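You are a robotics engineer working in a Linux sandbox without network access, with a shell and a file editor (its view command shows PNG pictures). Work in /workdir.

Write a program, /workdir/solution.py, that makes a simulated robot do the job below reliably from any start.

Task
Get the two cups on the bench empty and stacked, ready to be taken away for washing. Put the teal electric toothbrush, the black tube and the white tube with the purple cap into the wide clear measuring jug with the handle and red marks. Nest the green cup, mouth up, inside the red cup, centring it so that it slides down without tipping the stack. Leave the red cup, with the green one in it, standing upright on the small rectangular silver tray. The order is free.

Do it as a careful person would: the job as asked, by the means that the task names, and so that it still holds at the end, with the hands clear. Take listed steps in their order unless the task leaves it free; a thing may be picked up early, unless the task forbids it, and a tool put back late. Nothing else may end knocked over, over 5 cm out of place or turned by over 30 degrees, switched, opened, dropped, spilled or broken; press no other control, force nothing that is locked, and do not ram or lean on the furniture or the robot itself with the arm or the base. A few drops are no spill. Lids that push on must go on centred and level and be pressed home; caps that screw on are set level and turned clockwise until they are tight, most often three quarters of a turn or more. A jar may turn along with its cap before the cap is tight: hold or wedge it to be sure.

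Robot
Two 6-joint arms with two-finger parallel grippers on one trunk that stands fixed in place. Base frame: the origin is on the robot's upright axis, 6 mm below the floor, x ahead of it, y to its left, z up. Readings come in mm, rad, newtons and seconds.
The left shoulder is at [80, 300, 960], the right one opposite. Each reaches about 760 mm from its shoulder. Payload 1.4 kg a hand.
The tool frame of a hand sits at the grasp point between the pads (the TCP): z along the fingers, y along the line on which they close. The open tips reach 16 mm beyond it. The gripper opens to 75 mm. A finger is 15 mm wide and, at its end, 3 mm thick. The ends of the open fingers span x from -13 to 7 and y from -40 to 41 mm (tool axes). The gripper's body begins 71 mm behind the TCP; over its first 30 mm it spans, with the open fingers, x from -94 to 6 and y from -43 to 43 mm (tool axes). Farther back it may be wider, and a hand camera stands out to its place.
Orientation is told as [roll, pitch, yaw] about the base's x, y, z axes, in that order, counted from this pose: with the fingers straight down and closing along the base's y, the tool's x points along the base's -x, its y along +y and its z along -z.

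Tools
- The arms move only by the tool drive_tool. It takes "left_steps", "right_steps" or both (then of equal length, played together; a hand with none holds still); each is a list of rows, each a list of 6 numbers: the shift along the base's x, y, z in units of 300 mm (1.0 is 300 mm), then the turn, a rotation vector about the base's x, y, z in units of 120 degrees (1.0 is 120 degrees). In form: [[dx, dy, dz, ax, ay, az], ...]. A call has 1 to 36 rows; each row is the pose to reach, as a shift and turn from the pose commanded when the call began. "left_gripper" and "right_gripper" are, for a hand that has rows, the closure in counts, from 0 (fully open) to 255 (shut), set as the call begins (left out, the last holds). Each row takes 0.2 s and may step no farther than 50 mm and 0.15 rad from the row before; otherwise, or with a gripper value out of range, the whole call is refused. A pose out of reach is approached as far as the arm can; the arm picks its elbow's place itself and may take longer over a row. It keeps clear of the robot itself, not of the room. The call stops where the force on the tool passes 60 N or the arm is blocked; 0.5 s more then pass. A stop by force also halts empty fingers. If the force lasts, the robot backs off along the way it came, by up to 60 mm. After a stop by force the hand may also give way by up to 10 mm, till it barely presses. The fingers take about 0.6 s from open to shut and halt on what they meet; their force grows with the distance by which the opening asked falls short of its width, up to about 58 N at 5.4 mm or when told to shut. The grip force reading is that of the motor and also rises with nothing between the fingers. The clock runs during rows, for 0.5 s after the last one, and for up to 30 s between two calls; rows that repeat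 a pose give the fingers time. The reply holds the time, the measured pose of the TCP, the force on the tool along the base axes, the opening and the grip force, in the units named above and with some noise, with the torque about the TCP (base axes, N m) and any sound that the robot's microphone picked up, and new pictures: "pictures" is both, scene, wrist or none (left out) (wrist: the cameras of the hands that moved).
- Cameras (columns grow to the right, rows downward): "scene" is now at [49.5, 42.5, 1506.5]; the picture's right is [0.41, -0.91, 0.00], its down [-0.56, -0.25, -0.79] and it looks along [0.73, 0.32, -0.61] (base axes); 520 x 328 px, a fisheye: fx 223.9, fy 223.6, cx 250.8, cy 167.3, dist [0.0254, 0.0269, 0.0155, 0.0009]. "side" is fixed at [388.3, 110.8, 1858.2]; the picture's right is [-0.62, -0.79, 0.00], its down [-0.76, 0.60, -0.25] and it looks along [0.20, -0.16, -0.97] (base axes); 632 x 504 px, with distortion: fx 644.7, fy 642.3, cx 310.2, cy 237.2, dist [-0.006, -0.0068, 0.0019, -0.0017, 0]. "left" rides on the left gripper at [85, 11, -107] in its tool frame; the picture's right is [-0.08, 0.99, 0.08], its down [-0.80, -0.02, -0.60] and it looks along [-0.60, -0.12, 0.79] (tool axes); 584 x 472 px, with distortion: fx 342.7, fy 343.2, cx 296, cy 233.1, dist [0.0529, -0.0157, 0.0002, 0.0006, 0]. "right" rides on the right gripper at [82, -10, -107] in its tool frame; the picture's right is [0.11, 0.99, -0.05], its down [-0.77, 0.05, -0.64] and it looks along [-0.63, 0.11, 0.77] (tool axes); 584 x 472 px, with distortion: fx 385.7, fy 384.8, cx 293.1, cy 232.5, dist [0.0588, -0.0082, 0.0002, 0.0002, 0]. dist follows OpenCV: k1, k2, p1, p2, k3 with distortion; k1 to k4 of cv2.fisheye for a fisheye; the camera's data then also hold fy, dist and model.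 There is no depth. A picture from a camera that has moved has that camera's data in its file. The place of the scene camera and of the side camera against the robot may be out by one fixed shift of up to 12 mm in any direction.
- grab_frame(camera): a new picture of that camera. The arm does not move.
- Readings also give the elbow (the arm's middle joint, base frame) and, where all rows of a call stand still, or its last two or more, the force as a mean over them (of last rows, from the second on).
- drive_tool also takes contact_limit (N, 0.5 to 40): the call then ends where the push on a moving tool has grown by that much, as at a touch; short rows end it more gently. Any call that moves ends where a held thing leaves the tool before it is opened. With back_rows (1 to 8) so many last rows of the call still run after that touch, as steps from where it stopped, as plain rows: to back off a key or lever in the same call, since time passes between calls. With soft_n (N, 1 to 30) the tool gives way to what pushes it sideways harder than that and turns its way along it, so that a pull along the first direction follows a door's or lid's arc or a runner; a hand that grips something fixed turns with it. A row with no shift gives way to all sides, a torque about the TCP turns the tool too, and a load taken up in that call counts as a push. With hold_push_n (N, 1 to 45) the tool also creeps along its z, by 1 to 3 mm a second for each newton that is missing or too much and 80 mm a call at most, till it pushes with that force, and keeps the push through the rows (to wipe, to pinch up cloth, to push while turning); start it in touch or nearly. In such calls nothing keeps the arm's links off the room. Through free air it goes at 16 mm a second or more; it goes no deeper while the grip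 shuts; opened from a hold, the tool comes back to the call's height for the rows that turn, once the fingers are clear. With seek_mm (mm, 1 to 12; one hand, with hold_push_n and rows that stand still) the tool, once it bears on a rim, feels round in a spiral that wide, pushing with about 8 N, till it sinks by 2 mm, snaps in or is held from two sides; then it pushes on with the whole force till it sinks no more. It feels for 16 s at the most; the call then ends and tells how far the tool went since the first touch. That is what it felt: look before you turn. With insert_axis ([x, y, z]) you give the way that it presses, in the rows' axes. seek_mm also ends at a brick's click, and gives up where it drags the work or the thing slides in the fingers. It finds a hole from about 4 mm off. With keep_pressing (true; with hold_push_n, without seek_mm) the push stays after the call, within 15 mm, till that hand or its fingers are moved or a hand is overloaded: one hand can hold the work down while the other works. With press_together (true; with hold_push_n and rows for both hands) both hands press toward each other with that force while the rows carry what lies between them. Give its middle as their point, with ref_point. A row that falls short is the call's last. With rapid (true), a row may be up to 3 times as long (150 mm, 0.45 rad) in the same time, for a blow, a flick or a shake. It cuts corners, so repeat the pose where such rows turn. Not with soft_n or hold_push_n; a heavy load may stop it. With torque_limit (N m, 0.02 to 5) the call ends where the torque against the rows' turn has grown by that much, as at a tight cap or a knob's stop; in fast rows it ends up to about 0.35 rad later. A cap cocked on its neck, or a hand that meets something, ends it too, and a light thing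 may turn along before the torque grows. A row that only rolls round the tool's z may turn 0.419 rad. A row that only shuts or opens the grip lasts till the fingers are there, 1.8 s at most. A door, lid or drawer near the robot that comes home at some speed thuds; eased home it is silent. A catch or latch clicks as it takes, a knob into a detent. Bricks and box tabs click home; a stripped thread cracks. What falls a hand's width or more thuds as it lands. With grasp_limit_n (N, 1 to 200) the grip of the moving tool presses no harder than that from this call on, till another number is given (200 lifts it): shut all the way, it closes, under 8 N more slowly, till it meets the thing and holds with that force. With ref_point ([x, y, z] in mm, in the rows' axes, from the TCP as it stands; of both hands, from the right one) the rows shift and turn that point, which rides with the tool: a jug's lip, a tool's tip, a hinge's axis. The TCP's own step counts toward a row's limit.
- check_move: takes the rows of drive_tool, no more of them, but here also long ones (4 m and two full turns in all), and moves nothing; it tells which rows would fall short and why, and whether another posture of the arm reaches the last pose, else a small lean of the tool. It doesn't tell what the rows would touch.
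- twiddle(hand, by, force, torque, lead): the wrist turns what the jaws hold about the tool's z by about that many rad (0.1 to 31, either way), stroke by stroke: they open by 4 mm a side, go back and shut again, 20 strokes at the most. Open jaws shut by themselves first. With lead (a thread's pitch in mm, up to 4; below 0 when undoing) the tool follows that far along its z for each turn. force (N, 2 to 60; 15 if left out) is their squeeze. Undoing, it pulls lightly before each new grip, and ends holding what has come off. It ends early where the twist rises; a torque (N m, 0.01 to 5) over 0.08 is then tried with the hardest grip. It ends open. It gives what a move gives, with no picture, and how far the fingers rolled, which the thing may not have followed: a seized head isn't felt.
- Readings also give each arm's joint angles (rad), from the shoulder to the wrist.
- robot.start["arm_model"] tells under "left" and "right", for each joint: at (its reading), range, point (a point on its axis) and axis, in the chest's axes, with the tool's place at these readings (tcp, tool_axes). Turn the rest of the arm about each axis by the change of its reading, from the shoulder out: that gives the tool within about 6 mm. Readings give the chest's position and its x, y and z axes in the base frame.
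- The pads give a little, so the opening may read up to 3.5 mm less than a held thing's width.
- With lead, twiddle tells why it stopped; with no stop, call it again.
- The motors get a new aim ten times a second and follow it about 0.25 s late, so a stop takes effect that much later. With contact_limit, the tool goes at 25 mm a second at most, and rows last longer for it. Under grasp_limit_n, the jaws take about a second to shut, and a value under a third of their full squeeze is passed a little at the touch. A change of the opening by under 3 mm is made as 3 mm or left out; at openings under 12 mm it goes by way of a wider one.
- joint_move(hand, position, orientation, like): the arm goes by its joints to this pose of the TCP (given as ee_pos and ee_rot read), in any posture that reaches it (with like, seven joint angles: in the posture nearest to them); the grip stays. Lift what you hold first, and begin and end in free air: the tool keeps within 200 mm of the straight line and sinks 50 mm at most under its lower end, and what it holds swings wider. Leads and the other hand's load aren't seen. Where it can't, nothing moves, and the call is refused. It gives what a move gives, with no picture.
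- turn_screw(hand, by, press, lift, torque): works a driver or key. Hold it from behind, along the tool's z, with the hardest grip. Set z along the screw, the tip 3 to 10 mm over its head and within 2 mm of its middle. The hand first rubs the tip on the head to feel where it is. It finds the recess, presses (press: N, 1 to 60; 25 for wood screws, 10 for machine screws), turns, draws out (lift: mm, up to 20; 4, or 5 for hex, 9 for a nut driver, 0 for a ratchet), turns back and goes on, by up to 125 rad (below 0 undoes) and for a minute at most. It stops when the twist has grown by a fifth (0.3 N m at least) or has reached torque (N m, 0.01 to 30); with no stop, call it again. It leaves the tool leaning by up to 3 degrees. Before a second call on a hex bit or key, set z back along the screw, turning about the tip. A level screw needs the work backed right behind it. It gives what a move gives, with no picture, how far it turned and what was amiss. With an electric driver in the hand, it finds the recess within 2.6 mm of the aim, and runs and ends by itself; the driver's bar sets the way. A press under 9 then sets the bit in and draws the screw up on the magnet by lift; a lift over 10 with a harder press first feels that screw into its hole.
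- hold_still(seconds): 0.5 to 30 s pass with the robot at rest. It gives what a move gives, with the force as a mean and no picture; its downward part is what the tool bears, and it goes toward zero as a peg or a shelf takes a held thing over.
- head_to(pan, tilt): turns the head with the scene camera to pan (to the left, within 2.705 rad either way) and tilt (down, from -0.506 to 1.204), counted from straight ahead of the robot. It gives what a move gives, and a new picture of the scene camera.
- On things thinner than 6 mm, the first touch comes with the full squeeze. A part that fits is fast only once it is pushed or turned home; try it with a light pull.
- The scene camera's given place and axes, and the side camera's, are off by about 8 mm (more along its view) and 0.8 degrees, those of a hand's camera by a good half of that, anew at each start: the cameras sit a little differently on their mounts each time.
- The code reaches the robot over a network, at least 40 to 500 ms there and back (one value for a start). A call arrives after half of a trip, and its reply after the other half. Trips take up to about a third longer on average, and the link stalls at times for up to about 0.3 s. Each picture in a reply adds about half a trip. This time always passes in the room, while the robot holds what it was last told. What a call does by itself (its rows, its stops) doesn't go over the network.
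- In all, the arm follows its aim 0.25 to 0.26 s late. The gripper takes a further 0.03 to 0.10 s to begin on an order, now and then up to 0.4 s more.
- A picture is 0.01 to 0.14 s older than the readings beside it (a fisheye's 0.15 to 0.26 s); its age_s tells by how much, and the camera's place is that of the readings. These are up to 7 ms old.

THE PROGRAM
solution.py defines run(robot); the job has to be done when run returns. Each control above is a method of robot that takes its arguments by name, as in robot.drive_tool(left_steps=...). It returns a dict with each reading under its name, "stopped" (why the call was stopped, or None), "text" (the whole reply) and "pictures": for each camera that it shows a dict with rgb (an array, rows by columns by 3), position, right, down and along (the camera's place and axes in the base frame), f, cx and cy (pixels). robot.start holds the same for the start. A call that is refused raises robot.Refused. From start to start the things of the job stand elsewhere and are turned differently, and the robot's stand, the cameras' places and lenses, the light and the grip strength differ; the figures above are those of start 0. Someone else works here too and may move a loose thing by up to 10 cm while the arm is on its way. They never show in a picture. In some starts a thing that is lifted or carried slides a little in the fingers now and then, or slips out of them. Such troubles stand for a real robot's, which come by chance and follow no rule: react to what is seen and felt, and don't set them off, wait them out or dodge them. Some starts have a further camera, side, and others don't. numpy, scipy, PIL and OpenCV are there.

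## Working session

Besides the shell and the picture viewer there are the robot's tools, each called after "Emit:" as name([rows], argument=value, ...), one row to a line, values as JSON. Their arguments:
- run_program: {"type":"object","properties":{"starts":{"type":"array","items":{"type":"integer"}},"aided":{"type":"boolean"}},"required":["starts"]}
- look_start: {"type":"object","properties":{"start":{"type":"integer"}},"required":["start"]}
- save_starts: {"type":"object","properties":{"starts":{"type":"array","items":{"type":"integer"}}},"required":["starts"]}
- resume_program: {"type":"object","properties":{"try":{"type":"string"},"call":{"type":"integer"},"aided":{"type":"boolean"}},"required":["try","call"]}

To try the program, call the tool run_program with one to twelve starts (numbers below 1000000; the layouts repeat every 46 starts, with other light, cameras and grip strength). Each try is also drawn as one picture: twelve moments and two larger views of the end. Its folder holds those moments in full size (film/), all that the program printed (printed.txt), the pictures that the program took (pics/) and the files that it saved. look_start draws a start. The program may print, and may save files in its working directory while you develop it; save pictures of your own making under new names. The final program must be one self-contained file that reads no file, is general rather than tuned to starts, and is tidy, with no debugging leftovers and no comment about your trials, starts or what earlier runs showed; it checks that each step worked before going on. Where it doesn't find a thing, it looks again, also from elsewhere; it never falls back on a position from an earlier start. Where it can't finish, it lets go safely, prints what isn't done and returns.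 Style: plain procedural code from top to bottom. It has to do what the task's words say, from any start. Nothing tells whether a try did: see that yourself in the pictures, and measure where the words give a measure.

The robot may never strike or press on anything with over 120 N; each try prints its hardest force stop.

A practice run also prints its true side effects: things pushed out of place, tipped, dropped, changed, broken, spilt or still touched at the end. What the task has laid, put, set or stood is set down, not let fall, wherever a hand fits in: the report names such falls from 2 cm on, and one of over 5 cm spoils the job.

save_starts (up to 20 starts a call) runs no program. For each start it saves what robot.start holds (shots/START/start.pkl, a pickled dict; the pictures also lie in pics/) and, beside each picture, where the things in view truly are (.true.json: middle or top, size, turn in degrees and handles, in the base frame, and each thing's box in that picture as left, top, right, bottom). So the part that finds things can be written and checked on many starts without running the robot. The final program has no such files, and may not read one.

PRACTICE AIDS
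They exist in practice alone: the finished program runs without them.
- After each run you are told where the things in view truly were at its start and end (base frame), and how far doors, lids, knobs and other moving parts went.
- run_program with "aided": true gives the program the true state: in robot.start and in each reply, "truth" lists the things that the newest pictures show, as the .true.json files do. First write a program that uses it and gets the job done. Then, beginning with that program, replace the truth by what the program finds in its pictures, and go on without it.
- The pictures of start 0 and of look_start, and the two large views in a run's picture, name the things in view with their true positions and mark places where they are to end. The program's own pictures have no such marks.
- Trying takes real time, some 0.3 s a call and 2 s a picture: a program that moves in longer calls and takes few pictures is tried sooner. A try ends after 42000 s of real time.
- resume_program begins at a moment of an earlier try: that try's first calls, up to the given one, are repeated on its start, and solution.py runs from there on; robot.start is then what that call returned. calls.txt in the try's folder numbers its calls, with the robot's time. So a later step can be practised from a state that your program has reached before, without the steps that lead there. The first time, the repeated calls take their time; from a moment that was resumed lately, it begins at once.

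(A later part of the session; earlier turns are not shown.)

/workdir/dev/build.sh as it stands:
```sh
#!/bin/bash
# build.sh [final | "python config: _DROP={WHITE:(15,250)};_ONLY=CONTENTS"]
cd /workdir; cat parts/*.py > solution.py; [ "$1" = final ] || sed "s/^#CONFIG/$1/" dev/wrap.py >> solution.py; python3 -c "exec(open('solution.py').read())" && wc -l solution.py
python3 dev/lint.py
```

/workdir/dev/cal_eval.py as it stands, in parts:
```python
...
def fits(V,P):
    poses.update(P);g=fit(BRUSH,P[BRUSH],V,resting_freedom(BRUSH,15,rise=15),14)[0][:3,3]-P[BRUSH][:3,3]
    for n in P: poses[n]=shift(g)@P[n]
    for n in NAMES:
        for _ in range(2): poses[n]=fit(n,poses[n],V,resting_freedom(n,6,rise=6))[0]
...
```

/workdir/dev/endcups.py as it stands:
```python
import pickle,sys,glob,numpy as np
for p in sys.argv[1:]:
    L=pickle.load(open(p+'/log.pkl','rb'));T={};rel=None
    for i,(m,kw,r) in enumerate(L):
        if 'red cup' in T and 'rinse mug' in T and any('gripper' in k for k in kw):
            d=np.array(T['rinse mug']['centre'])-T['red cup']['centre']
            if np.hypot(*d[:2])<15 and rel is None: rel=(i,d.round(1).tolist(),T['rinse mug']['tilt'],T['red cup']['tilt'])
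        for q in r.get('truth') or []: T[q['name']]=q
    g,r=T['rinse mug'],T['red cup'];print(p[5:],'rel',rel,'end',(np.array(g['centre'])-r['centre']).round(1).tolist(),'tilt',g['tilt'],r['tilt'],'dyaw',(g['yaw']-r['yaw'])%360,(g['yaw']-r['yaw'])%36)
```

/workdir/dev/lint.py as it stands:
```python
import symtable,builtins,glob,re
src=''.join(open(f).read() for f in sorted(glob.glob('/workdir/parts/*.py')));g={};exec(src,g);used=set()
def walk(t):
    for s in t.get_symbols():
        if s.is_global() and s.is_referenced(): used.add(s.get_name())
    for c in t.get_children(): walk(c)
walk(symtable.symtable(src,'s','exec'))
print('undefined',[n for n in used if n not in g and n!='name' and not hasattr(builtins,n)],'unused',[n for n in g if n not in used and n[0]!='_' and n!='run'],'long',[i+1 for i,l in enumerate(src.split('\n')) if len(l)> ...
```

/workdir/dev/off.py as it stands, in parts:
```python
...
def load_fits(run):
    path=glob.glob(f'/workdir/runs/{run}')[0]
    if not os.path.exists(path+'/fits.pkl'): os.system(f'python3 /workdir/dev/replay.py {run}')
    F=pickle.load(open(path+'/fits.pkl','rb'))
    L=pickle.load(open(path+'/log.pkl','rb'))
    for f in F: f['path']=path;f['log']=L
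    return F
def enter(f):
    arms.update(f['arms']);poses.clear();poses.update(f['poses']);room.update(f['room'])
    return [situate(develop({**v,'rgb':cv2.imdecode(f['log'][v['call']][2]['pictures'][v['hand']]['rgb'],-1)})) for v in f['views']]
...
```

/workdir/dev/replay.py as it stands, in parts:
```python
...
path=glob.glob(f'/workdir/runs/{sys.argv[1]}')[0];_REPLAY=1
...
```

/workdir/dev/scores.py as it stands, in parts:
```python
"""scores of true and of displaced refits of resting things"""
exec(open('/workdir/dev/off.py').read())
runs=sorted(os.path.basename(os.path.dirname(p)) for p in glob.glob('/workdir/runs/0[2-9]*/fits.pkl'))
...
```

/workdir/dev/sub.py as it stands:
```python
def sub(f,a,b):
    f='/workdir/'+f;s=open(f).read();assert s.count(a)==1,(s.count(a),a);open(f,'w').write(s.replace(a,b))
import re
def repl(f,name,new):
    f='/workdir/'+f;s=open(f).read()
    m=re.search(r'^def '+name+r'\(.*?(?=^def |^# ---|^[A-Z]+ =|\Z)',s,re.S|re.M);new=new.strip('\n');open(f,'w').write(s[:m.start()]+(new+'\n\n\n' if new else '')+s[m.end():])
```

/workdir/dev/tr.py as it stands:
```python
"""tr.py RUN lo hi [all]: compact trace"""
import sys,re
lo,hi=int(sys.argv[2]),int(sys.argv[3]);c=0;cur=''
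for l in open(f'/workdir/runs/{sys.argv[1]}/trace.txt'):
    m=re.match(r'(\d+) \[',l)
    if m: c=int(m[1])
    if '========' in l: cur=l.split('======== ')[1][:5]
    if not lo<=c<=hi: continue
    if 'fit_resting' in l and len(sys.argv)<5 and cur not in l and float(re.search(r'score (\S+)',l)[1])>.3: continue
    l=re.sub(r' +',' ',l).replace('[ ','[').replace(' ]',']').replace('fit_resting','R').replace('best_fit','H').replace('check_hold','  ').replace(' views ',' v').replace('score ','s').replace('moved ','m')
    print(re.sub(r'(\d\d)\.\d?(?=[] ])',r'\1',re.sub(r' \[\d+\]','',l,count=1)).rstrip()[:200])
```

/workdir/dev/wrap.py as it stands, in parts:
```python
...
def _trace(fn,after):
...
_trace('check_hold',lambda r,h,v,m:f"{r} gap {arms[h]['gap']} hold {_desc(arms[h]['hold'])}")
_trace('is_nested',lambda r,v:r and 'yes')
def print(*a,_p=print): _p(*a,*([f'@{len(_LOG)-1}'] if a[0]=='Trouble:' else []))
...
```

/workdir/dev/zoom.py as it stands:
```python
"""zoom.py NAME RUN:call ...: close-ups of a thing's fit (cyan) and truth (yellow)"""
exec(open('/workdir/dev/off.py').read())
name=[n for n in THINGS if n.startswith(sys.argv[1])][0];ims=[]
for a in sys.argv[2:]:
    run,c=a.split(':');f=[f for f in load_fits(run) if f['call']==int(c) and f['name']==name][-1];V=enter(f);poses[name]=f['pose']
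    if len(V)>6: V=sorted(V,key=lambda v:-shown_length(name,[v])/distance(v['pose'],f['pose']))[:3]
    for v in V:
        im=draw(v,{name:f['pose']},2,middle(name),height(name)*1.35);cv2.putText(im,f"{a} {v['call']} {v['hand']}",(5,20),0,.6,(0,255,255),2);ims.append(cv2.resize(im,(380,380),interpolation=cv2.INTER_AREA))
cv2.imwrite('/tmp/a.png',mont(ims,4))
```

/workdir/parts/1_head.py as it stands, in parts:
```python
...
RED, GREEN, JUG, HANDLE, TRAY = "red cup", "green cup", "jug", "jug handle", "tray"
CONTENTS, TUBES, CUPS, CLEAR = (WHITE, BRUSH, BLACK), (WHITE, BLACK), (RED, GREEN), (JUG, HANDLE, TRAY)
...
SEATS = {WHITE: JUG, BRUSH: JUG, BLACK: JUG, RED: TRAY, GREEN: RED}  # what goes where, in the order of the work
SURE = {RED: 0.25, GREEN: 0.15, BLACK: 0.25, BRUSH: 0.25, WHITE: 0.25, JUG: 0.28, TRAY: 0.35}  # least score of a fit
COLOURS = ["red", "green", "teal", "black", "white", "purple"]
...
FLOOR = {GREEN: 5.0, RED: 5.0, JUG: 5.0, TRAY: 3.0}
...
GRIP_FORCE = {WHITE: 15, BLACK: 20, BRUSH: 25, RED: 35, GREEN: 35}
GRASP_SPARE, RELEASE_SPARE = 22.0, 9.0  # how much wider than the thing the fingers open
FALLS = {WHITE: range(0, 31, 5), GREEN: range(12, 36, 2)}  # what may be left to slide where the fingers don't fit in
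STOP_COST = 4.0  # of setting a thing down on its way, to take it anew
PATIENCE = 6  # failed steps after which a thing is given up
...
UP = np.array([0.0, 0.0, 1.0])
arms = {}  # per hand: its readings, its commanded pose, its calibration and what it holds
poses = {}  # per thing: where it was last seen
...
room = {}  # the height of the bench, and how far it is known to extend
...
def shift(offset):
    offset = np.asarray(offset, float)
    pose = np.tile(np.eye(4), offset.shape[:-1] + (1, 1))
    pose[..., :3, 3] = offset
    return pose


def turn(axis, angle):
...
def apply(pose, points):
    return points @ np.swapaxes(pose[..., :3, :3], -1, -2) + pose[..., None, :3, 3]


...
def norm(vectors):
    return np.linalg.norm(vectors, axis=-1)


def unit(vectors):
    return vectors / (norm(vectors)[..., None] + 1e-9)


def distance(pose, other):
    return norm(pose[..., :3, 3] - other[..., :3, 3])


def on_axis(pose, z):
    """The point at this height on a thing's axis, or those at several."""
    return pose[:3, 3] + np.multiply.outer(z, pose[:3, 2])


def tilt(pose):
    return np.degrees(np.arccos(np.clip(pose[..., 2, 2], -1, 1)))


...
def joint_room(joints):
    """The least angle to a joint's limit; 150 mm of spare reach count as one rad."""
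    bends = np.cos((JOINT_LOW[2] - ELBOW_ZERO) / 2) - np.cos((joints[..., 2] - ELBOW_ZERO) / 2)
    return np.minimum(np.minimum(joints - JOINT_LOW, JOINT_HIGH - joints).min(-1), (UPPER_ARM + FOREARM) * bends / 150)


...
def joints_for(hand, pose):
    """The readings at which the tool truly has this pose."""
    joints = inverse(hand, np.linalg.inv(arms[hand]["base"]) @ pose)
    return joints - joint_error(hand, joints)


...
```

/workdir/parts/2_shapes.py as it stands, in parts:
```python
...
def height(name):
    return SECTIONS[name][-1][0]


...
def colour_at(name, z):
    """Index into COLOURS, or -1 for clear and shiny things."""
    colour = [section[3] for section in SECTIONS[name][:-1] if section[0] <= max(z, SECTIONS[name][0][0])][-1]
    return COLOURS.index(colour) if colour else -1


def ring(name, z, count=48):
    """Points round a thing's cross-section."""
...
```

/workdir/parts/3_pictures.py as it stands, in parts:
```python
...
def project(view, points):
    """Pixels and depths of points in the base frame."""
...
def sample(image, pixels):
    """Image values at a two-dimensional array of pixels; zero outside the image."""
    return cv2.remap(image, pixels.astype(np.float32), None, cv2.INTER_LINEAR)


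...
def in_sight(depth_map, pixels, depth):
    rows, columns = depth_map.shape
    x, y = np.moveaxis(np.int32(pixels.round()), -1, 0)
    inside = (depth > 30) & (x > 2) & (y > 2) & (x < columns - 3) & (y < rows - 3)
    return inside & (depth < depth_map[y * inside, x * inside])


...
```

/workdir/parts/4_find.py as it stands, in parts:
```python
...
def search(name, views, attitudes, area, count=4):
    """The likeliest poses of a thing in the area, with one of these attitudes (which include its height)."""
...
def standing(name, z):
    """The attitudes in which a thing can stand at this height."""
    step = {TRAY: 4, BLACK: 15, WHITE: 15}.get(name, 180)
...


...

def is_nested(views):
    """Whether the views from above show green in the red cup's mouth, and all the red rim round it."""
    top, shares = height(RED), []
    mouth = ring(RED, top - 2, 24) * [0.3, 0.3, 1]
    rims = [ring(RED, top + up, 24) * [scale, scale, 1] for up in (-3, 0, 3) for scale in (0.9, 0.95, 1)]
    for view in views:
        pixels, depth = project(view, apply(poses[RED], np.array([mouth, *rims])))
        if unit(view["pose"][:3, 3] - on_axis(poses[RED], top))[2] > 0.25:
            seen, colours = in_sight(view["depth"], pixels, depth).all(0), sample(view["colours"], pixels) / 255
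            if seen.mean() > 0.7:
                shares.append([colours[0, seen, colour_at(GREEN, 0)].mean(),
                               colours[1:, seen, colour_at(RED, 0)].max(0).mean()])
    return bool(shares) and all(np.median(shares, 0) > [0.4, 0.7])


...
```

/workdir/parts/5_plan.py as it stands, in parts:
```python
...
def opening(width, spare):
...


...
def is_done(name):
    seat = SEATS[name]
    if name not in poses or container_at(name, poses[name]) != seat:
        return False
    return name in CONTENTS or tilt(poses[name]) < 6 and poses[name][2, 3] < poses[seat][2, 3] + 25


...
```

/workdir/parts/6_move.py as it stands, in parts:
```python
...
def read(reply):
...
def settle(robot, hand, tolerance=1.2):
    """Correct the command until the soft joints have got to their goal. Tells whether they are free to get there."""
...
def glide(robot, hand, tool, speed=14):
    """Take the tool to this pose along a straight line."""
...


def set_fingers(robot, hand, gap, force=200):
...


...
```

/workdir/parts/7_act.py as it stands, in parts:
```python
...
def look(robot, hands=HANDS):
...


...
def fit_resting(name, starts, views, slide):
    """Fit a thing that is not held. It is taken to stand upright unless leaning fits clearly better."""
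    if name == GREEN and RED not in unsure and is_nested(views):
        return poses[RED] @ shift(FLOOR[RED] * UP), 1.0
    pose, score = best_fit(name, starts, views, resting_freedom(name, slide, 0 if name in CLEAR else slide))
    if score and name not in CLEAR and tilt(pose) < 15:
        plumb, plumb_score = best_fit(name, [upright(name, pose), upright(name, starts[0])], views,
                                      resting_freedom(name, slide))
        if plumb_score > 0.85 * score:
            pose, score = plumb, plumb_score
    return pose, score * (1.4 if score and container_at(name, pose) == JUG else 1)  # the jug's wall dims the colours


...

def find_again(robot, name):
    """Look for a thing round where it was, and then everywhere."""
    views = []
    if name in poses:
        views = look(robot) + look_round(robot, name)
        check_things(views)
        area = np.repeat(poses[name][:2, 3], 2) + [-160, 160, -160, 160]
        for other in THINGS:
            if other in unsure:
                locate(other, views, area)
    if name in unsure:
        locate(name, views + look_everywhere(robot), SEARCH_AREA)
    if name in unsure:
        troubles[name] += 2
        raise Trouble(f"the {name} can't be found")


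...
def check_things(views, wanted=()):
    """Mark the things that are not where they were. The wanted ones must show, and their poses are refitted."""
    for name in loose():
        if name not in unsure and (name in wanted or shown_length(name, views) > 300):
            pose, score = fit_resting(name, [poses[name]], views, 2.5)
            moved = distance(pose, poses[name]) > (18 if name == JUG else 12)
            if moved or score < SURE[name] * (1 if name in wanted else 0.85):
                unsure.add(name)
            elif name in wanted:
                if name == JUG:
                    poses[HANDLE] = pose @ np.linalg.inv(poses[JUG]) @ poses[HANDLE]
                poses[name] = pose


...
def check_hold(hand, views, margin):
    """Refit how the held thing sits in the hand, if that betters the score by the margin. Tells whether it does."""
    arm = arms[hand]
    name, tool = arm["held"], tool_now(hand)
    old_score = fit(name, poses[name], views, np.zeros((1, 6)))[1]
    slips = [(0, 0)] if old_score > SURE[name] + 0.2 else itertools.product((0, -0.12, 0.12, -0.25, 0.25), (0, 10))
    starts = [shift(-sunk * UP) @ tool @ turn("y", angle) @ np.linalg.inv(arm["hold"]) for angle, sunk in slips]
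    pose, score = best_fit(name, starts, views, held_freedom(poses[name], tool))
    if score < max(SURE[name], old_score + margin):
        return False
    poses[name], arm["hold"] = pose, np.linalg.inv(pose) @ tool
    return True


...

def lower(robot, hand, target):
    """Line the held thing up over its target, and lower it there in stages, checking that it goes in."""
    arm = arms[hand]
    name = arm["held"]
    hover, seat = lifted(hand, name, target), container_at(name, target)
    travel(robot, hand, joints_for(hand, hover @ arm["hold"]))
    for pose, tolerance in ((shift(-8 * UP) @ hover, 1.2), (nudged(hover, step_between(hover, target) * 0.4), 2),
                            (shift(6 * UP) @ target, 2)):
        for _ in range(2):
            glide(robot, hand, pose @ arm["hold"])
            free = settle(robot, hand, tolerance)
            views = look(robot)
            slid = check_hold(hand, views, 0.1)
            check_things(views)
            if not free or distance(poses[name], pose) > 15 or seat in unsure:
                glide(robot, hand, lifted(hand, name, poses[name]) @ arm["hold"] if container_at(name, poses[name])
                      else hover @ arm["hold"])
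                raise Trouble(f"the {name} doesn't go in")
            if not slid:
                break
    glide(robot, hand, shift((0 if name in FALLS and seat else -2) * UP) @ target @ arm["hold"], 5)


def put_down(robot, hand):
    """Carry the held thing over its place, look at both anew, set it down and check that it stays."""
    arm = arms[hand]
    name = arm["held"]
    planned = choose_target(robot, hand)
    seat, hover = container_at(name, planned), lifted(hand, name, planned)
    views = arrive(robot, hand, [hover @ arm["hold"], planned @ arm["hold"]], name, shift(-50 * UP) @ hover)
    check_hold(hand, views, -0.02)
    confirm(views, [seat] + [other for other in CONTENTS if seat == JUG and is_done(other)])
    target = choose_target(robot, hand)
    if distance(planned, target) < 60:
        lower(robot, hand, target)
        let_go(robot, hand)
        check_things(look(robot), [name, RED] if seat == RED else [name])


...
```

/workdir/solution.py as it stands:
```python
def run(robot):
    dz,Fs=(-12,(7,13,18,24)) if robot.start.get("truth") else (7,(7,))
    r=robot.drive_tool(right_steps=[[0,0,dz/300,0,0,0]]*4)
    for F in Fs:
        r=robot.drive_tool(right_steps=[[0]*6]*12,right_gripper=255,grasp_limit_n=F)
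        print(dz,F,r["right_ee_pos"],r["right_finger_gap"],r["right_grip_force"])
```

View /tmp/a.png

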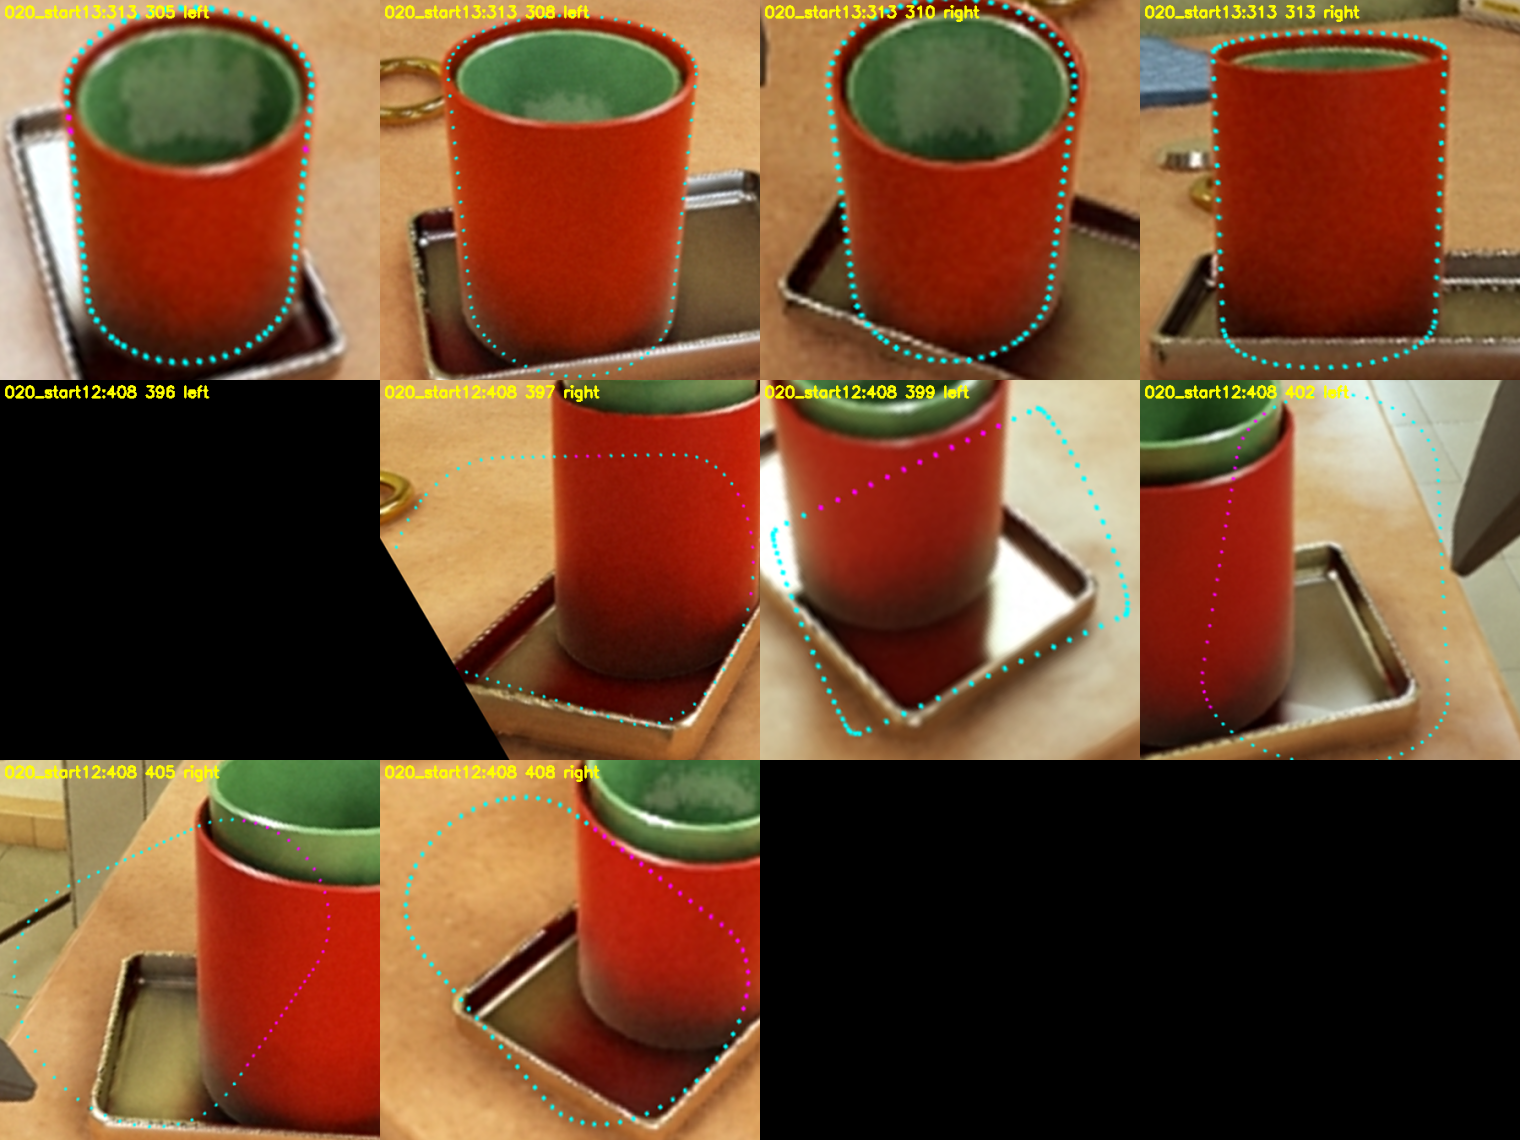

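```bash
cd /workdir && python3 - <<'E'
import sys;sys.path.insert(0,'dev')
from sub import *
repl('parts/4_find.py','is_nested','''
def green_rise(views):
    """How far the green cup stands above its seat in the red one, or None unless views from above show it in there.

    Along upright lines through the red cup's far wall, the green ends at its rim; once it is home, red follows.
    """
    ups, rim = np.arange(-14, 70), apply(poses[RED], ring(RED, height(RED), 36) * [0.9, 0.9, 1])
    rises = []
    for view in views:
        sight = unit(rim.mean(0) - view["pose"][:3, 3])
        pixels, depth = project(view, rim[np.argsort(rim @ sight)[-7:], None] + ups[:, None] * UP)
        seen = in_sight(view["depth"], pixels, depth)[:, ups < 20].all(1) & (sight[2] < -0.2)
        for line in sample(view["colours"], pixels)[seen] > 100:
            green, red = line[:, colour_at(GREEN, 0)], line[:, colour_at(RED, 0)]
            end = np.cumsum(green - 0.8 * np.maximum.accumulate(green)).argmax()
            rise = 0 if red[end:end + 12].any() else ups[end] + height(RED) - height(GREEN) - FLOOR[RED]
            rises.append(rise if green[ups < -6].any() else np.inf)
    return np.median(rises) if rises and np.isfinite(np.median(rises)) else None
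''')
sub('parts/7_act.py','''    if name == GREEN and RED not in unsure and is_nested(views):
        return poses[RED] @ shift(FLOOR[RED] * UP), 1.0
''','''    rise = green_rise(views) if name == GREEN and RED not in unsure else None
    if rise is not None:
        return poses[RED] @ shift((FLOOR[RED] + rise) * UP), 1.0
''')
sub('dev/wrap.py',"_trace('is_nested',lambda r,v:r and 'yes')","_trace('green_rise',lambda r,v:r is not None and f'{r}')")
E
cat > /tmp/n.py <<'E'
exec(open('/workdir/dev/off.py').read())
for p in sorted(glob.glob('/workdir/runs/020*/fits.pkl')):
    run=p.split('/')[-2];seen=set();o=[];bad=[]
    for f in load_fits(run):
        t=f['truth']
        if f['name']==GREEN and f['call'] not in seen and all(a['held']!=GREEN for a in f['arms'].values()) and RED in f['poses']:
            seen.add(f['call']);V=enter(f)
            if norm(np.subtract(t[GREEN]['centre'],t[RED]['centre']))<25: o.append(f"{f['call']} T{t[GREEN]['centre'][2]-t[RED]['centre'][2]:.0f}: "+' '.join(str(green_rise([v])) for v in V).replace('None','-').replace('.0','')+f' ={green_rise(V)}')
            elif green_rise(V) is not None: bad.append((f['call'],green_rise(V)))
    print(run[4:],' | '.join(o[:3]),'BAD',bad)
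E
python3 /tmp/n.py & cat > /tmp/rv.py <<'E'
exec(open('/workdir/dev/off.py').read())
for p in sorted(glob.glob('/workdir/runs/020*/fits.pkl')):
    run=p.split('/')[-2];F=load_fits(run);o=[]
    for k,f in enumerate(F[:-1]):
        n=f['name']
        if n in CLEAR and len(f['views'])<7 and np.allclose(F[k+1]['poses'][n],f['pose']):
            V=enter(f);p,s=fit_resting(n,[poses[n]],V,2.5);area=np.repeat(p[:2,3],2)+[-120,120,-120,120];t=time.time()
            C=[fit_resting(n,[q],V,2.5) for q in search(n,V,standing(n,room['bench']),area,3)]
            o.append(f"{n[0]}{s:.2f}["+' '.join(f"{b:.2f}@{distance(a,p):.0f}" for a,b in C)+']')
    print(run[4:],*o,f'{time.time()-t:.1f}s')
E
python3 /tmp/rv.py > /tmp/rv.txt; wait; cat /tmp/rv.txt
```

```text
start11 334 T0: 0 0 =0.0 | 356 T0: 0 0 0 0 =0.0 BAD []
start12 395 T18: 0 18 =16.5 | 408 T18: 0 15 19 19 18 13 =16.0 | 428 T18: 10 11 - 13 =11.0 BAD []
start13 293 T0: 0 0 =0.0 | 313 T0: 0 0 0 - =0.0 | 326 T0: 0 - 0 0 0 0 =0.0 BAD []
start14 301 T0: - 0 =0.0 | 322 T0: 0 0 0 0 =0.0 BAD []
start15 290 T0: 0 0 =0.0 | 313 T0: 0 0 0 - =0.0 BAD []
start16 320 T0: 0 0 =0.0 | 343 T0: 0 0 0 -1 =0.0 BAD []
start18 316 T0: 0 0 =0.0 | 335 T0: 0 0 0 - =0.0 BAD []
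start19 297 T0: 0 0 =0.0 | 318 T0: 0 0 0 0 =0.0 BAD []
start22 309 T18: 18 15 =17.0 | 319 T18: 18 15 18 17 15 17 =17.0 BAD []
start9 294 T0: 0 0 =0.0 | 306 T0: 0 0 0 0 0 0 =0.0 | 328 T0: 0 0 0 0 =0.0 BAD []
start11 j0.55[0.55@4 0.55@5] j0.50[0.50@3] j0.54[0.54@8] j0.56[0.57@11 0.58@21] t0.59[0.59@3 0.43@16 0.36@21] j0.50[0.50@4] 0.1s
start12 j0.50[0.50@2 0.50@9] j0.53[0.54@3] j0.52[0.51@17 0.52@4] t0.56[0.55@0 0.48@15 0.44@19] j0.47[0.47@4] t0.61[0.61@1 0.60@2 0.60@4] t0.55[0.58@1 0.53@11 0.45@11] j0.49[0.49@2] 0.1s
start13 j0.52[0.52@4] j0.51[0.52@1 0.52@9] j0.49[0.49@2] t0.55[0.54@3 0.51@6] j0.46[0.46@2] t0.58[0.54@4 0.53@4 0.51@10] j0.46[0.45@3 0.23@150 0.31@88] t0.55[0.52@5 0.47@5 0.47@5] j0.50[0.49@1] t0.58[0.58@3 0.60@2 0.54@3] j0.49[0.49@2] t0.59[0.58@3 0.56@6 0.52@8] j0.47[0.48@2] 0.1s
start14 j0.56[0.56@1] j0.55[0.55@6] j0.49[0.49@9] t0.60[0.48@11 0.45@16 0.52@22] j0.50[0.51@2] 0.1s
start15 j0.55[0.55@5] j0.59[0.59@12 0.58@7 0.31@78] j0.52[0.53@13] t0.54[0.53@2 0.43@14 0.45@24] j0.49[0.51@5] 0.1s
start16 j0.20[0.52@84] j0.53[0.52@2 0.53@5] j0.57[0.57@2 0.58@10] j0.56[0.56@2 0.58@19] t0.55[0.53@4 0.41@15 0.42@16] j0.50[0.49@4] 0.1s
start18 j0.56[0.56@7] j0.53[0.53@9 0.52@3] j0.44[0.46@4] t0.45[0.48@1 0.41@15 0.35@21] j0.48[0.48@0] 0.1s
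start19 j0.50[0.49@6 0.50@3] j0.49[0.49@4 0.49@5] j0.47[0.47@6] j0.46[0.46@2] t0.58[0.59@4 0.46@11] j0.43[0.43@1] 0.1s
start22 j0.52[0.52@8 0.52@2] j0.50[0.50@3 0.49@15] j0.53[0.52@3] t0.57[0.57@1 0.49@16 0.42@21] 0.1s
start9 j0.50[0.51@1] j0.55[0.55@2] j0.56[0.56@12 0.56@4] t0.63[0.64@5 0.47@18 0.48@16] j0.45[] 0.1s
```

```bash
cd /workdir && python3 - <<'E'
import sys;sys.path.insert(0,'dev')
from sub import *
repl('parts/4_find.py','green_rise','''
def green_rise(views):
    """How far the green cup stands above its seat in the red one, or None unless views from above show it in there.

    Along upright lines through the cups' far walls, the green begins within the red cup's mouth and ends at its rim.
    """
    rises = np.arange(-9, 70)
    rim = apply(poses[RED], ring(GREEN, height(GREEN), 36) + FLOOR[RED] * UP)
    found = []
    for view in views:
        sight = unit(rim.mean(0) - view["pose"][:3, 3])
        pixels, depth = project(view, rim[np.argsort(rim @ sight)[-7:], None] + rises[:, None] * UP)
        seen = in_sight(view["depth"], pixels, depth)[:, rises < 25].all(1) & (sight[2] < -0.2)
        for green in sample(view["colours"], pixels)[seen, :, colour_at(GREEN, 0)] > 100:
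            end = np.cumsum(green - 0.8 * np.maximum.accumulate(green)).argmax()
            found.append(rises[end] if green[rises < 0].any() else np.inf)
    return max(np.median(found), 0) if found and np.isfinite(np.median(found)) else None
''')
E
sed -i 's/return max(np.median(found), 0) if/return max(np.median(found), -20) if/' parts/4_find.py; python3 /tmp/n.py; sed -i 's/return max(np.median(found), -20) if/return max(np.median(found), 0) if/' parts/4_find.py
```

```text
start11 334 T0: 1 -3 =-2.0 | 356 T0: -3 1 -2.5 -1 =-2.0 BAD []
start12 395 T18: 20 18 =19.5 | 408 T18: 19 15 19 19 18 13 =18.0 | 428 T18: 10 11 - 14 =11.0 BAD []
start13 293 T0: 1 -1 =-0.5 | 313 T0: -2 0 1 - =0.0 | 326 T0: 0 - 0 0 4 1 =0.0 BAD []
start14 301 T0: - -2 =-2.0 | 322 T0: -2 1 0 0 =0.0 BAD []
start15 290 T0: 1 -3 =-1.0 | 313 T0: -2 2 -1 -3 =-1.5 BAD []
start16 320 T0: 1 -2 =0.0 | 343 T0: -1 -1 -2 -1 =-1.0 BAD []
start18 316 T0: 2 -2 =-0.5 | 335 T0: 1 1 0 - =0.0 BAD []
start19 297 T0: 1 -3 =-1.0 | 318 T0: -1 1 -2 -3 =-2.0 BAD []
start22 309 T18: 18 15 =17.0 | 319 T18: 18 15 18 17 15 17 =17.0 BAD []
start9 294 T0: 1 -4 =-1.5 | 306 T0: 1 -4 0 -1 -3 -2 =-2.0 | 328 T0: 1 1 -1 -1 =-1.0 BAD []
```

```bash
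cd /workdir && python3 - <<'E'
import sys;sys.path.insert(0,'dev')
from sub import *
sub('parts/1_head.py','STOP_COST =','SEATED = {RED: 20.0, GREEN: 8.0}  # how far above its seat a cup may seem to be\nSTOP_COST =')
sub('parts/1_head.py','JUG: 0.28, TRAY: 0.35}','JUG: 0.33, TRAY: 0.38}')
sub('parts/1_head.py','GREEN: 0.15,','GREEN: 0.21,')
sub('parts/5_plan.py','''    return name in CONTENTS or tilt(poses[name]) < 6 and poses[name][2, 3] < poses[seat][2, 3] + 25
''','''    rise = poses[name][2, 3] - poses[seat][2, 3] - FLOOR[seat]
    return name in CONTENTS or tilt(poses[name]) < 6 and rise < SEATED[name]
''')
sub('parts/7_act.py','''def put_down(robot, hand):''','''def ease_in(robot, hand, target):
    """Loosen the fingers so that the green cup slides home. Where it sticks, take it again and twist it a little."""
    hold, gap = arms[hand]["hold"], opening(arms[hand]["gap"], RELEASE_SPARE)
    for _ in range(3):
        set_fingers(robot, hand, gap)
        rise = green_rise(look(robot))
        if rise is not None and rise < SEATED[GREEN]:
            break
        settle(robot, hand, 2)
        set_fingers(robot, hand, 0, GRIP_FORCE[GREEN])
        glide(robot, hand, shift(15 * UP) @ target @ hold, 5)
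        twisted = target @ turn("z", np.radians([-15, 15]))
        target = twisted[joint_room(joints_for(hand, twisted @ hold)).argmax()]
        glide(robot, hand, shift(15 * UP) @ target @ hold, 10)
        settle(robot, hand, 2)
        glide(robot, hand, target @ hold, 5)


def put_down(robot, hand):''')
sub('parts/7_act.py','''        lower(robot, hand, target)
        let_go''','''        lower(robot, hand, target)
        if seat == RED:
            ease_in(robot, hand, target)
        let_go''')
sub('parts/7_act.py','''            moved = distance(pose''','''            if name in wanted and name in CLEAR:  # chance edges can make it seem to be still there
                starts = search(name, views, standing(name, room["bench"]), surroundings(name))
                rival, rival_score = fit_resting(name, starts, views, 6)
                if rival_score > score + 0.04:
                    pose, score = rival, rival_score
            moved = distance(pose''')
sub('parts/7_act.py','''        area = np.repeat(poses[name][:2, 3], 2) + [-160, 160, -160, 160]
''','''        area = surroundings(name)
''')
sub('parts/7_act.py','''def find_again(robot, name):''','''def surroundings(name):
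    return np.repeat(poses[name][:2, 3], 2) + [-160, 160, -160, 160]


def find_again(robot, name):''')
E
dev/build.sh; python3 dev/tr.py 020_start11 66 115 | cut -c1-140
```

```text
1688 solution.py
undefined [] unused ['build_edges'] long []
66 H white [549 -143 901] tilt 4.3 err [5.1 -0.7 -3.1] ttilt 1 dyaw 4 s0.50 m10 v2
66    True gap 6.8 hold [-0.8 -0.9 122] h2 p48
74 H white [654 -155 1049] tilt 15 err [2.2 -1.7 2.] ttilt 17 dyaw 3 s0.42 m6.6 v3
74    True gap 6.5 hold [-1.8 0.1 116] h1 p50
81 H white [653 -151 1032] tilt 17 err [5. -2.9 0.4] ttilt 18 dyaw 0 s0.37 m3.6 v2
81    False gap 6.5 hold [-1.8 0.1 116] h1 p50
86 H white [661 -147 963] tilt 11 err [5.8 -0.6 -18] ttilt 11 dyaw -1 s0.30 m21 v2
86    False gap 6.5 hold [-1.8 0.1 116] h1 p50
90 H white [667 -140 882] tilt 7.0 err [0.9 3.5 -16] ttilt 4 dyaw -1 s0.26 m23 v2
90    True gap 6.5 hold [-2.2 1.3 135] h-2 p50
Trouble: the white tube doesn't go in @91
98 H white [646 -201 1031] tilt 19 err [9.4 -2.7 -25] ttilt 17 dyaw -2 s0.36 m17 v3
98    True gap 6.5 hold [0.7 -2.4 145] h6 p49
105 H white [637 -149 1035] tilt 17 err [8.6 0.7 -22] ttilt 16 dyaw 7 s0.49 m6.4 v2
105    False gap 6.5 hold [0.7 -2.4 145] h6 p49
109 H white [643 -143 981] tilt 8.9 err [3.4 4.2 -24] ttilt 10 dyaw -6 s0.39 m8.8 v2
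109    False gap 6.5 hold [0.7 -2.4 145] h6 p49
113 H white [655 -140 892] tilt 5.6 err [-2.1 4. -25] ttilt 3 dyaw -7 s0.28 m10 v2
113    False gap 6.5 hold [0.7 -2.4 145] h6 p49
115 set_fingers right 16 -> 15 F 0.1
```

Emit:
resume_program(try="020_start22", call=243, aided=true)

```text
start 22: the program ran to its end; ended at 1297 s after 198 calls; force stops 0; side effects: none; picture: runs/028_start22/film.png
truly, at the start (base frame, mm): electric toothbrush middle [541.0, 15.0, 934.0], turned 109.0 degrees; measuring jug middle [658.0, -251.0, 898.0], turned 150.0 degrees; face wash tube middle [669.0, 38.0, 926.0], turned 86.0 degrees; hair gel tube middle [693.0, -121.0, 888.0], turned -84.0 degrees; rinse mug middle [541.0, 15.0, 868.0], turned 109.0 degrees; red cup middle [669.0, 38.0, 873.0], turned 86.0 degrees; jewellery tray middle [667.0, 182.0, 834.0], turned 114.0 degrees; gold bangle middle [584.0, 401.0, 831.0], turned 96.0 degrees; silver locket middle [576.0, 480.0, 832.0], turned 96.0 degrees; polish drawer middle [599.0, 400.0, 704.0], slid to 0.0 (shut 0.0, open 240.0); toothbrush head middle [549.0, 17.0, 1031.0], turned to 0.0 degrees (shut 0.0, open 360.0); wide middle drawer middle [649.0, -100.0, 722.0], slid to 0.0 (shut 0.0, open 240.0); water beaker middle [786.0, 343.0, 891.0], turned 96.0 degrees; brush drawer middle [599.0, 400.0, 554.0], slid to 0.0 (shut 0.0, open 240.0); lipstick cap middle [776.0, -160.0, 877.0], turned -119.0 degrees; lipstick middle [776.0, -160.0, 859.0], turned -119.0 degrees
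truly, at the end (base frame, mm): electric toothbrush middle [654.0, -275.0, 933.0], turned 113.0 degrees; measuring jug middle [658.0, -251.0, 898.0], turned 150.0 degrees; face wash tube middle [656.0, -235.0, 925.0], turned 48.0 degrees; hair gel tube middle [690.0, -252.0, 892.0], turned -86.0 degrees; rinse mug middle [674.0, 177.0, 877.0], turned 119.0 degrees; red cup middle [674.0, 178.0, 877.0], turned 119.0 degrees; jewellery tray middle [668.0, 182.0, 834.0], turned 115.0 degrees; toothbrush head middle [661.0, -272.0, 1030.0], turned to 0.0 degrees (shut 0.0, open 360.0); gold bangle middle [584.0, 401.0, 831.0], turned 96.0 degrees; silver locket middle [576.0, 480.0, 832.0], turned 96.0 degrees
truly, parts that move: polish drawer slides from 0 (shut) to 240 (open) mm: 0 at the start, 0 to 0 on the way, 0 at the end; toothbrush head turns from 0 (shut) to 360 (open) degrees: 0 at the start, 0 to 0 on the way, 0 at the end; wide middle drawer slides from 0 (shut) to 240 (open) mm: 0 at the start, 0 to 0 on the way, 0 at the end; brush drawer slides from 0 (shut) to 240 (open) mm: 0 at the start, 0 to 0 on the way, 0 at the end; hair dryer switch turns from 0 (shut) to 50 (open) degrees: -0 at the start, -0 to -0 on the way, -0 at the end; wax heat dial turns from 0 (shut) to 140 (open) degrees: 0 at the start, 0 to 0 on the way, 0 at the end; cleaner start button slides from 0 (shut) to 3 (open) mm: -0 at the start, -0 to -0 on the way, -0 at the end; ultrasonic cleaner lid turns from 0 (shut) to 100 (open) degrees: -0 at the start, -0 to -0 on the way, -0 at the end
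Done.
```

```bash
cd /workdir && python3 dev/tr.py 028_start22 0 200 all | grep -v "R tray\|R jug\|R tooth\|R white\|R black" | cut -c1-130 | head -60;  python3 dev/tr.py 028_start22 0 50 all | cut -c1-100 | grep "tray\|jug\|tooth\|white\|black"; python3 dev/endcups.py runs/028_start22
```

```text
52 calibrate 2534
52 H red c [671 180 874] tilt 0.0 err [-1. -0.2 -2.2] ttilt 0 s0.53 m47 v18
52 R red c [671 180 874] tilt 0.0 err [-1. -0.2 -2.3] ttilt 0 s0.53 m1.3 v18
52 R green [540 15 866] tilt 0.0 err [-0.2 0.2 -1.6] ttilt 0 s0.48 m4.7 v18
52 survey bench 827 gauge [-0.6 -0. -1.9]
52 plan_move ======== green cup left cost 20 width 5 [513 -2.3 909] h-46 p55 stop None
53 set_fingers left 27 -> 26 F 0.1
55 R green [541 14 866] tilt 0.0 err [0.6 -0.4 0.2] ttilt 0 s0.42 m0.7 v1
60 R green [542 16 866] tilt 0.0 err [2.2 1.2 -0.1] ttilt 0 s0.45 m2.1 v3
65 R green [542 15 866] tilt 0.0 err [1.7 0.9 0.4] ttilt 0 s0.41 m0.7 v2
69 set_fingers left 0 -> 6.1 F 33.6
70 glide left miss [-3.1 0.2 -6.3] [0.4 1.6 -0.1] lead [0. -0.5 -0.3 -1.1 0. 0.] F [-0.7, 0.3, -4.3]
71 settle left miss [-2. 1.2 -2.2] [0.6 0.9 0.1] lead [0. -0.7 -0.2 -1.3 -0.1 0.1] F [4.4, -1.6, -1.5]
73 H green [539 19 896] tilt 3.7 err [0.9 -0.4 1.3] ttilt 2 s0.39 m1.1 v2
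73    False gap 6.1 hold [-25 -18 86] h-46 p55
76 R red c [669 179 874] tilt 0.0 err [-2.1 -1.1 -1.] ttilt 0 s0.60 m2.0 v1
81 H green [668 179 981] tilt 1.3 err [-0.4 1. 0.7] ttilt 1 s0.47 m1.4 v3
81    True gap 6.1 hold [-26 -19 86] h-47 p56
81 R red c [669 178 874] tilt 0.0 err [-2.5 -2.8 -1.1] ttilt 0 s0.53 m3.4 v3
91 H green [671 179 977] tilt 2.5 err [0.6 2.3 0.9] ttilt 0 s0.42 m3.3 v2
91    False gap 6.1 hold [-26 -19 86] h-47 p56
97 H green [667 178 943] tilt 1.4 err [-1. 1.6 0.2] ttilt 0 s0.38 m2.4 v2
97    False gap 6.1 hold [-26 -19 86] h-47 p56
104 settle left miss [0.8 -0.3 2.7] [-0.2 -0.4 0.] lead [0.2 -0.7 0.2 -1.1 0. 0.3] F [-2.9, 1.2, 0.3]
106 H green [669 177 896] tilt 1.9 err [-0.8 1.9 1.6] ttilt 1 s0.30 m1.9 v2
106    False gap 6.1 hold [-26 -19 86] h-47 p56
106 R red c [667 179 874] tilt 0.0 err [-3.1 3. -1.6] ttilt 2 s0.42 m2.4 v2
107 glide left miss [2.7 -0.3 8.3] [-0.4 -1.1 -0.1] lead [0.2 -0.7 0.2 -1.1 0. 0.3] F [0.5, -0.6, 3.4]
108 set_fingers left 15 -> 15 F 0.1
113 set_fingers left 0 -> 9.0 F 33.3
114 glide left miss [-7.7 0.4 -12] [0. 2.9 0.1] lead [0.2 -0.5 0.3 -0.8 -0. 0.2] F [-0.5, -0.2, -4.7]
115 glide left miss [-7. 1.7 -13] [0.3 3. 0.2] lead [0.2 -0.5 0.3 -0.8 -0. 0.2] F [-3.3, 0.0, -1.9]
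120 set_fingers left 15 -> 15 F 0.8
122 green_rise 18.0
126 set_fingers left 0 -> 5.4 F 34.7
127 glide left miss [-4.9 2.9 -4.5] [0.8 1.8 0.4] lead [0.2 -0.7 0.2 -1.3 -0.2 0.3] F [4.6, -0.9, -3.0]
128 glide left miss [-5.6 3.5 -9.5] [0.5 1.8 0.3] lead [0.2 -0.7 0.2 -1.3 -0.2 0.3] F [1.8, 0.6, -2.1]
133 set_fingers left 15 -> 15 F 0.2
135 green_rise 0
136 set_fingers left 24 -> 24 F 0.0
140 R red c [671 177 875] tilt 0.0 err [-2.3 -0.6 0.] ttilt 0 s0.45 m2.6 v2
140 green_rise 2.0
140 R green [671 177 877] tilt 0.0 err [-2.3 0.4 2.] ttilt 0 s1.00 m3.1 v2
161 R red c [671 177 874] tilt 0.0 err [-2.1 -0.7 -0.9] ttilt 0 s0.48 m1.0 v4
161 green_rise 0.0
161 R green [671 177 874] tilt 0.0 err [-2.1 0.3 -0.9] ttilt 0 s1.00 m2.9 v4
173 R red c [672 177 874] tilt 0.0 err [-1.5 -0.5 -0.7] ttilt 0 s0.43 m0.7 v6
193 R red c [671 176 875] tilt 0.0 err [-2.2 -1.4 0.5] ttilt 0 s0.47 m1.6 v4
193 green_rise 0
193 R green [671 176 875] tilt 0.0 err [-2.2 -0.4 0.5] ttilt 0 s1.00 m1.6 v4
Done.
028_start22 rel (108, [1.0, -2.0, 19.0], 2, 2) end [0.0, -1.0, 0.0] tilt 0 0 dyaw 0.0 0.0
```

```bash
cd /workdir && python3 dev/zoom.py white 020_start11:81 020_start11:86 020_start11:90 020_start11:105
```

```text
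(no output)
```

View /tmp/a.png

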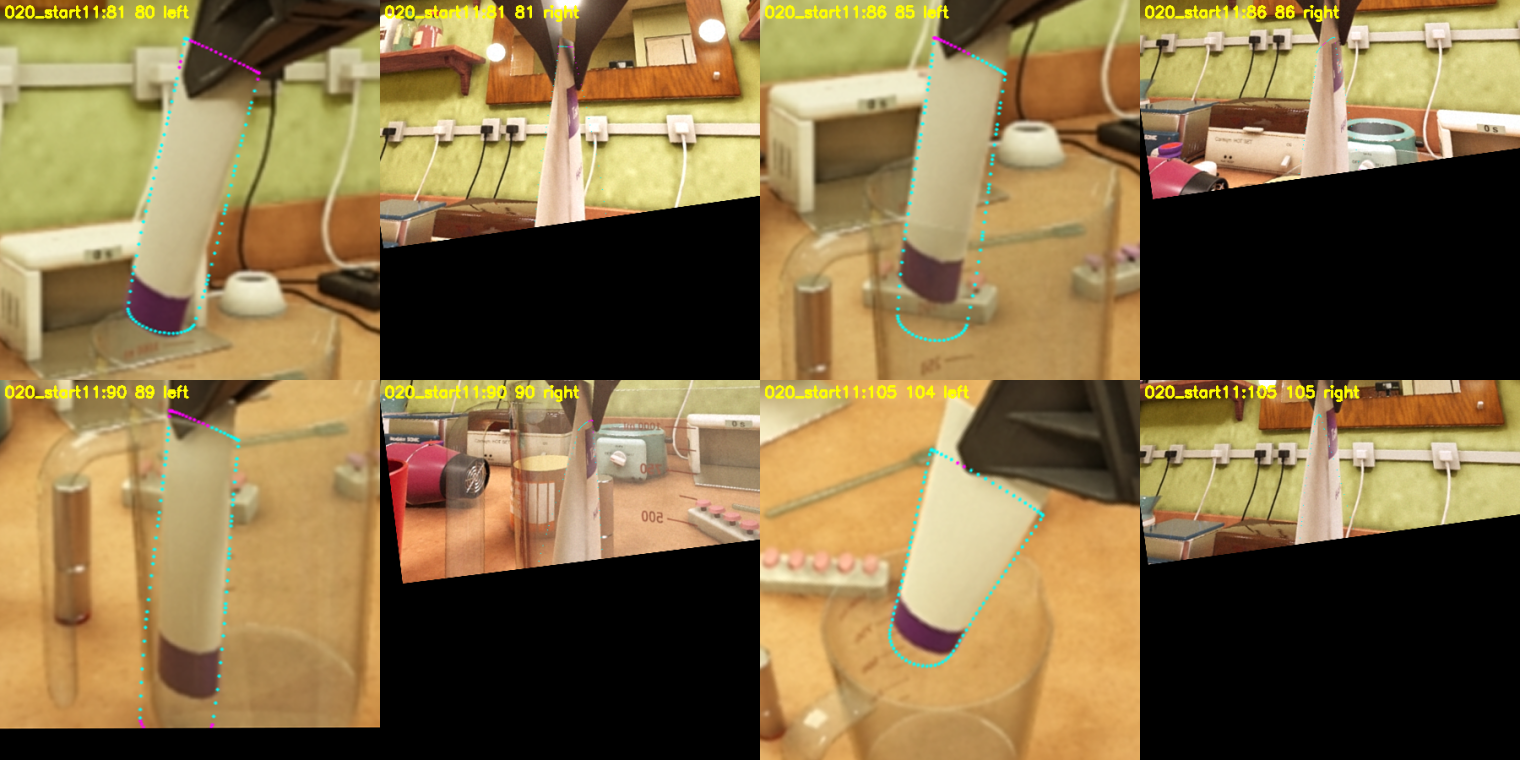

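```bash
cd /workdir && python3 - <<'E'
import sys;sys.path.insert(0,'dev')
from sub import *
repl('parts/7_act.py','ease_in','''
def ease_in(robot, hand, target):
    """Loosen the fingers so that the green cup slides home. Where it sticks, take it again and twist it a little."""
    arm = arms[hand]
    width = arm["gap"]
    for _ in range(4):
        set_fingers(robot, hand, opening(width, RELEASE_SPARE))
        rise = green_rise(look(robot))
        if rise is not None and rise < SEATED[GREEN]:
            break
        glide(robot, hand, shift(3 * UP) @ target @ arm["hold"])
        settle(robot, hand)
        set_fingers(robot, hand, 0, GRIP_FORCE[GREEN])
        if arm["gap"] > width + 2:  # the fingers have caught the red rim too
            target = shift(3 * UP) @ target
            continue
        twisted = target @ turn("z", np.radians([-15, 15]))
        twisted = twisted[joint_room(joints_for(hand, twisted @ arm["hold"])).argmax()]
        for pose in (shift(20 * UP) @ target, shift(20 * UP) @ twisted, twisted):
            settle(robot, hand, 2)
            glide(robot, hand, pose @ arm["hold"], 8)
        target = twisted
''')
sub('parts/7_act.py','''    if score < max(SURE[name], old_score + margin):
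        return False
    poses[name], arm["hold"] = pose, np.linalg.inv(pose) @ tool
''','''    hold = np.linalg.inv(pose) @ tool
    if score < max(SURE[name], old_score + margin) or on_axis(hold, 14)[2] > height(name) + 3:
        return False
    poses[name], arm["hold"] = pose, hold
''')
E
python3 - <<'E'
import glob,re,numpy as np,collections
D=collections.defaultdict(list);M=collections.defaultdict(list)
for p in glob.glob('/workdir/runs/020_*/trace.txt'):
    held=False
    for l in open(p):
        if '========' in l: n=l.split('======== ')[1][:5]
        m=re.search(r'set_fingers \w+ (\d+)',l)
        if m: held=m[1]=='0';first=True
        m=re.search(r'(settle|travel|glide) \w+ miss \[(.*?)\].*lead \[(.*?)\]',l)
        if m and held:
            if m[1]=='settle': D[n].append(np.array(m[3].split(),float))
            elif m[1]=='travel': M[n].append(np.array(m[2].split(),float))
for n in D: print(n,len(D[n]),np.mean(D[n],0).round(2),len(M[n]),np.mean(M[n],0).round(1) if M[n] else '')
E
```

```text
black 9 [ 0.   -0.53 -0.32 -1.2   0.    0.01] 2 [-1.5  0.2 -9.8]
red c 9 [-0.02 -0.36 -0.37 -0.97  0.04  0.06] 3 [ 1.2 -0.4  6.3]
white 11 [ 0.   -0.36 -0.25 -0.91  0.01  0.02] 6 [-0.6 -0.1  6.1]
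tooth 11 [ 0.04 -0.54 -0.34 -1.16 -0.1   0.07] 1 [ 0.3  5.2 -4.7]
green 9 [ 0.03 -0.54 -0.52 -1.29  0.02 -0.06] 3 [-3.8  1.  -7. ]
```

```bash
cd /workdir && dev/build.sh
```

```text
1694 solution.py
undefined [] unused ['build_edges'] long []
```

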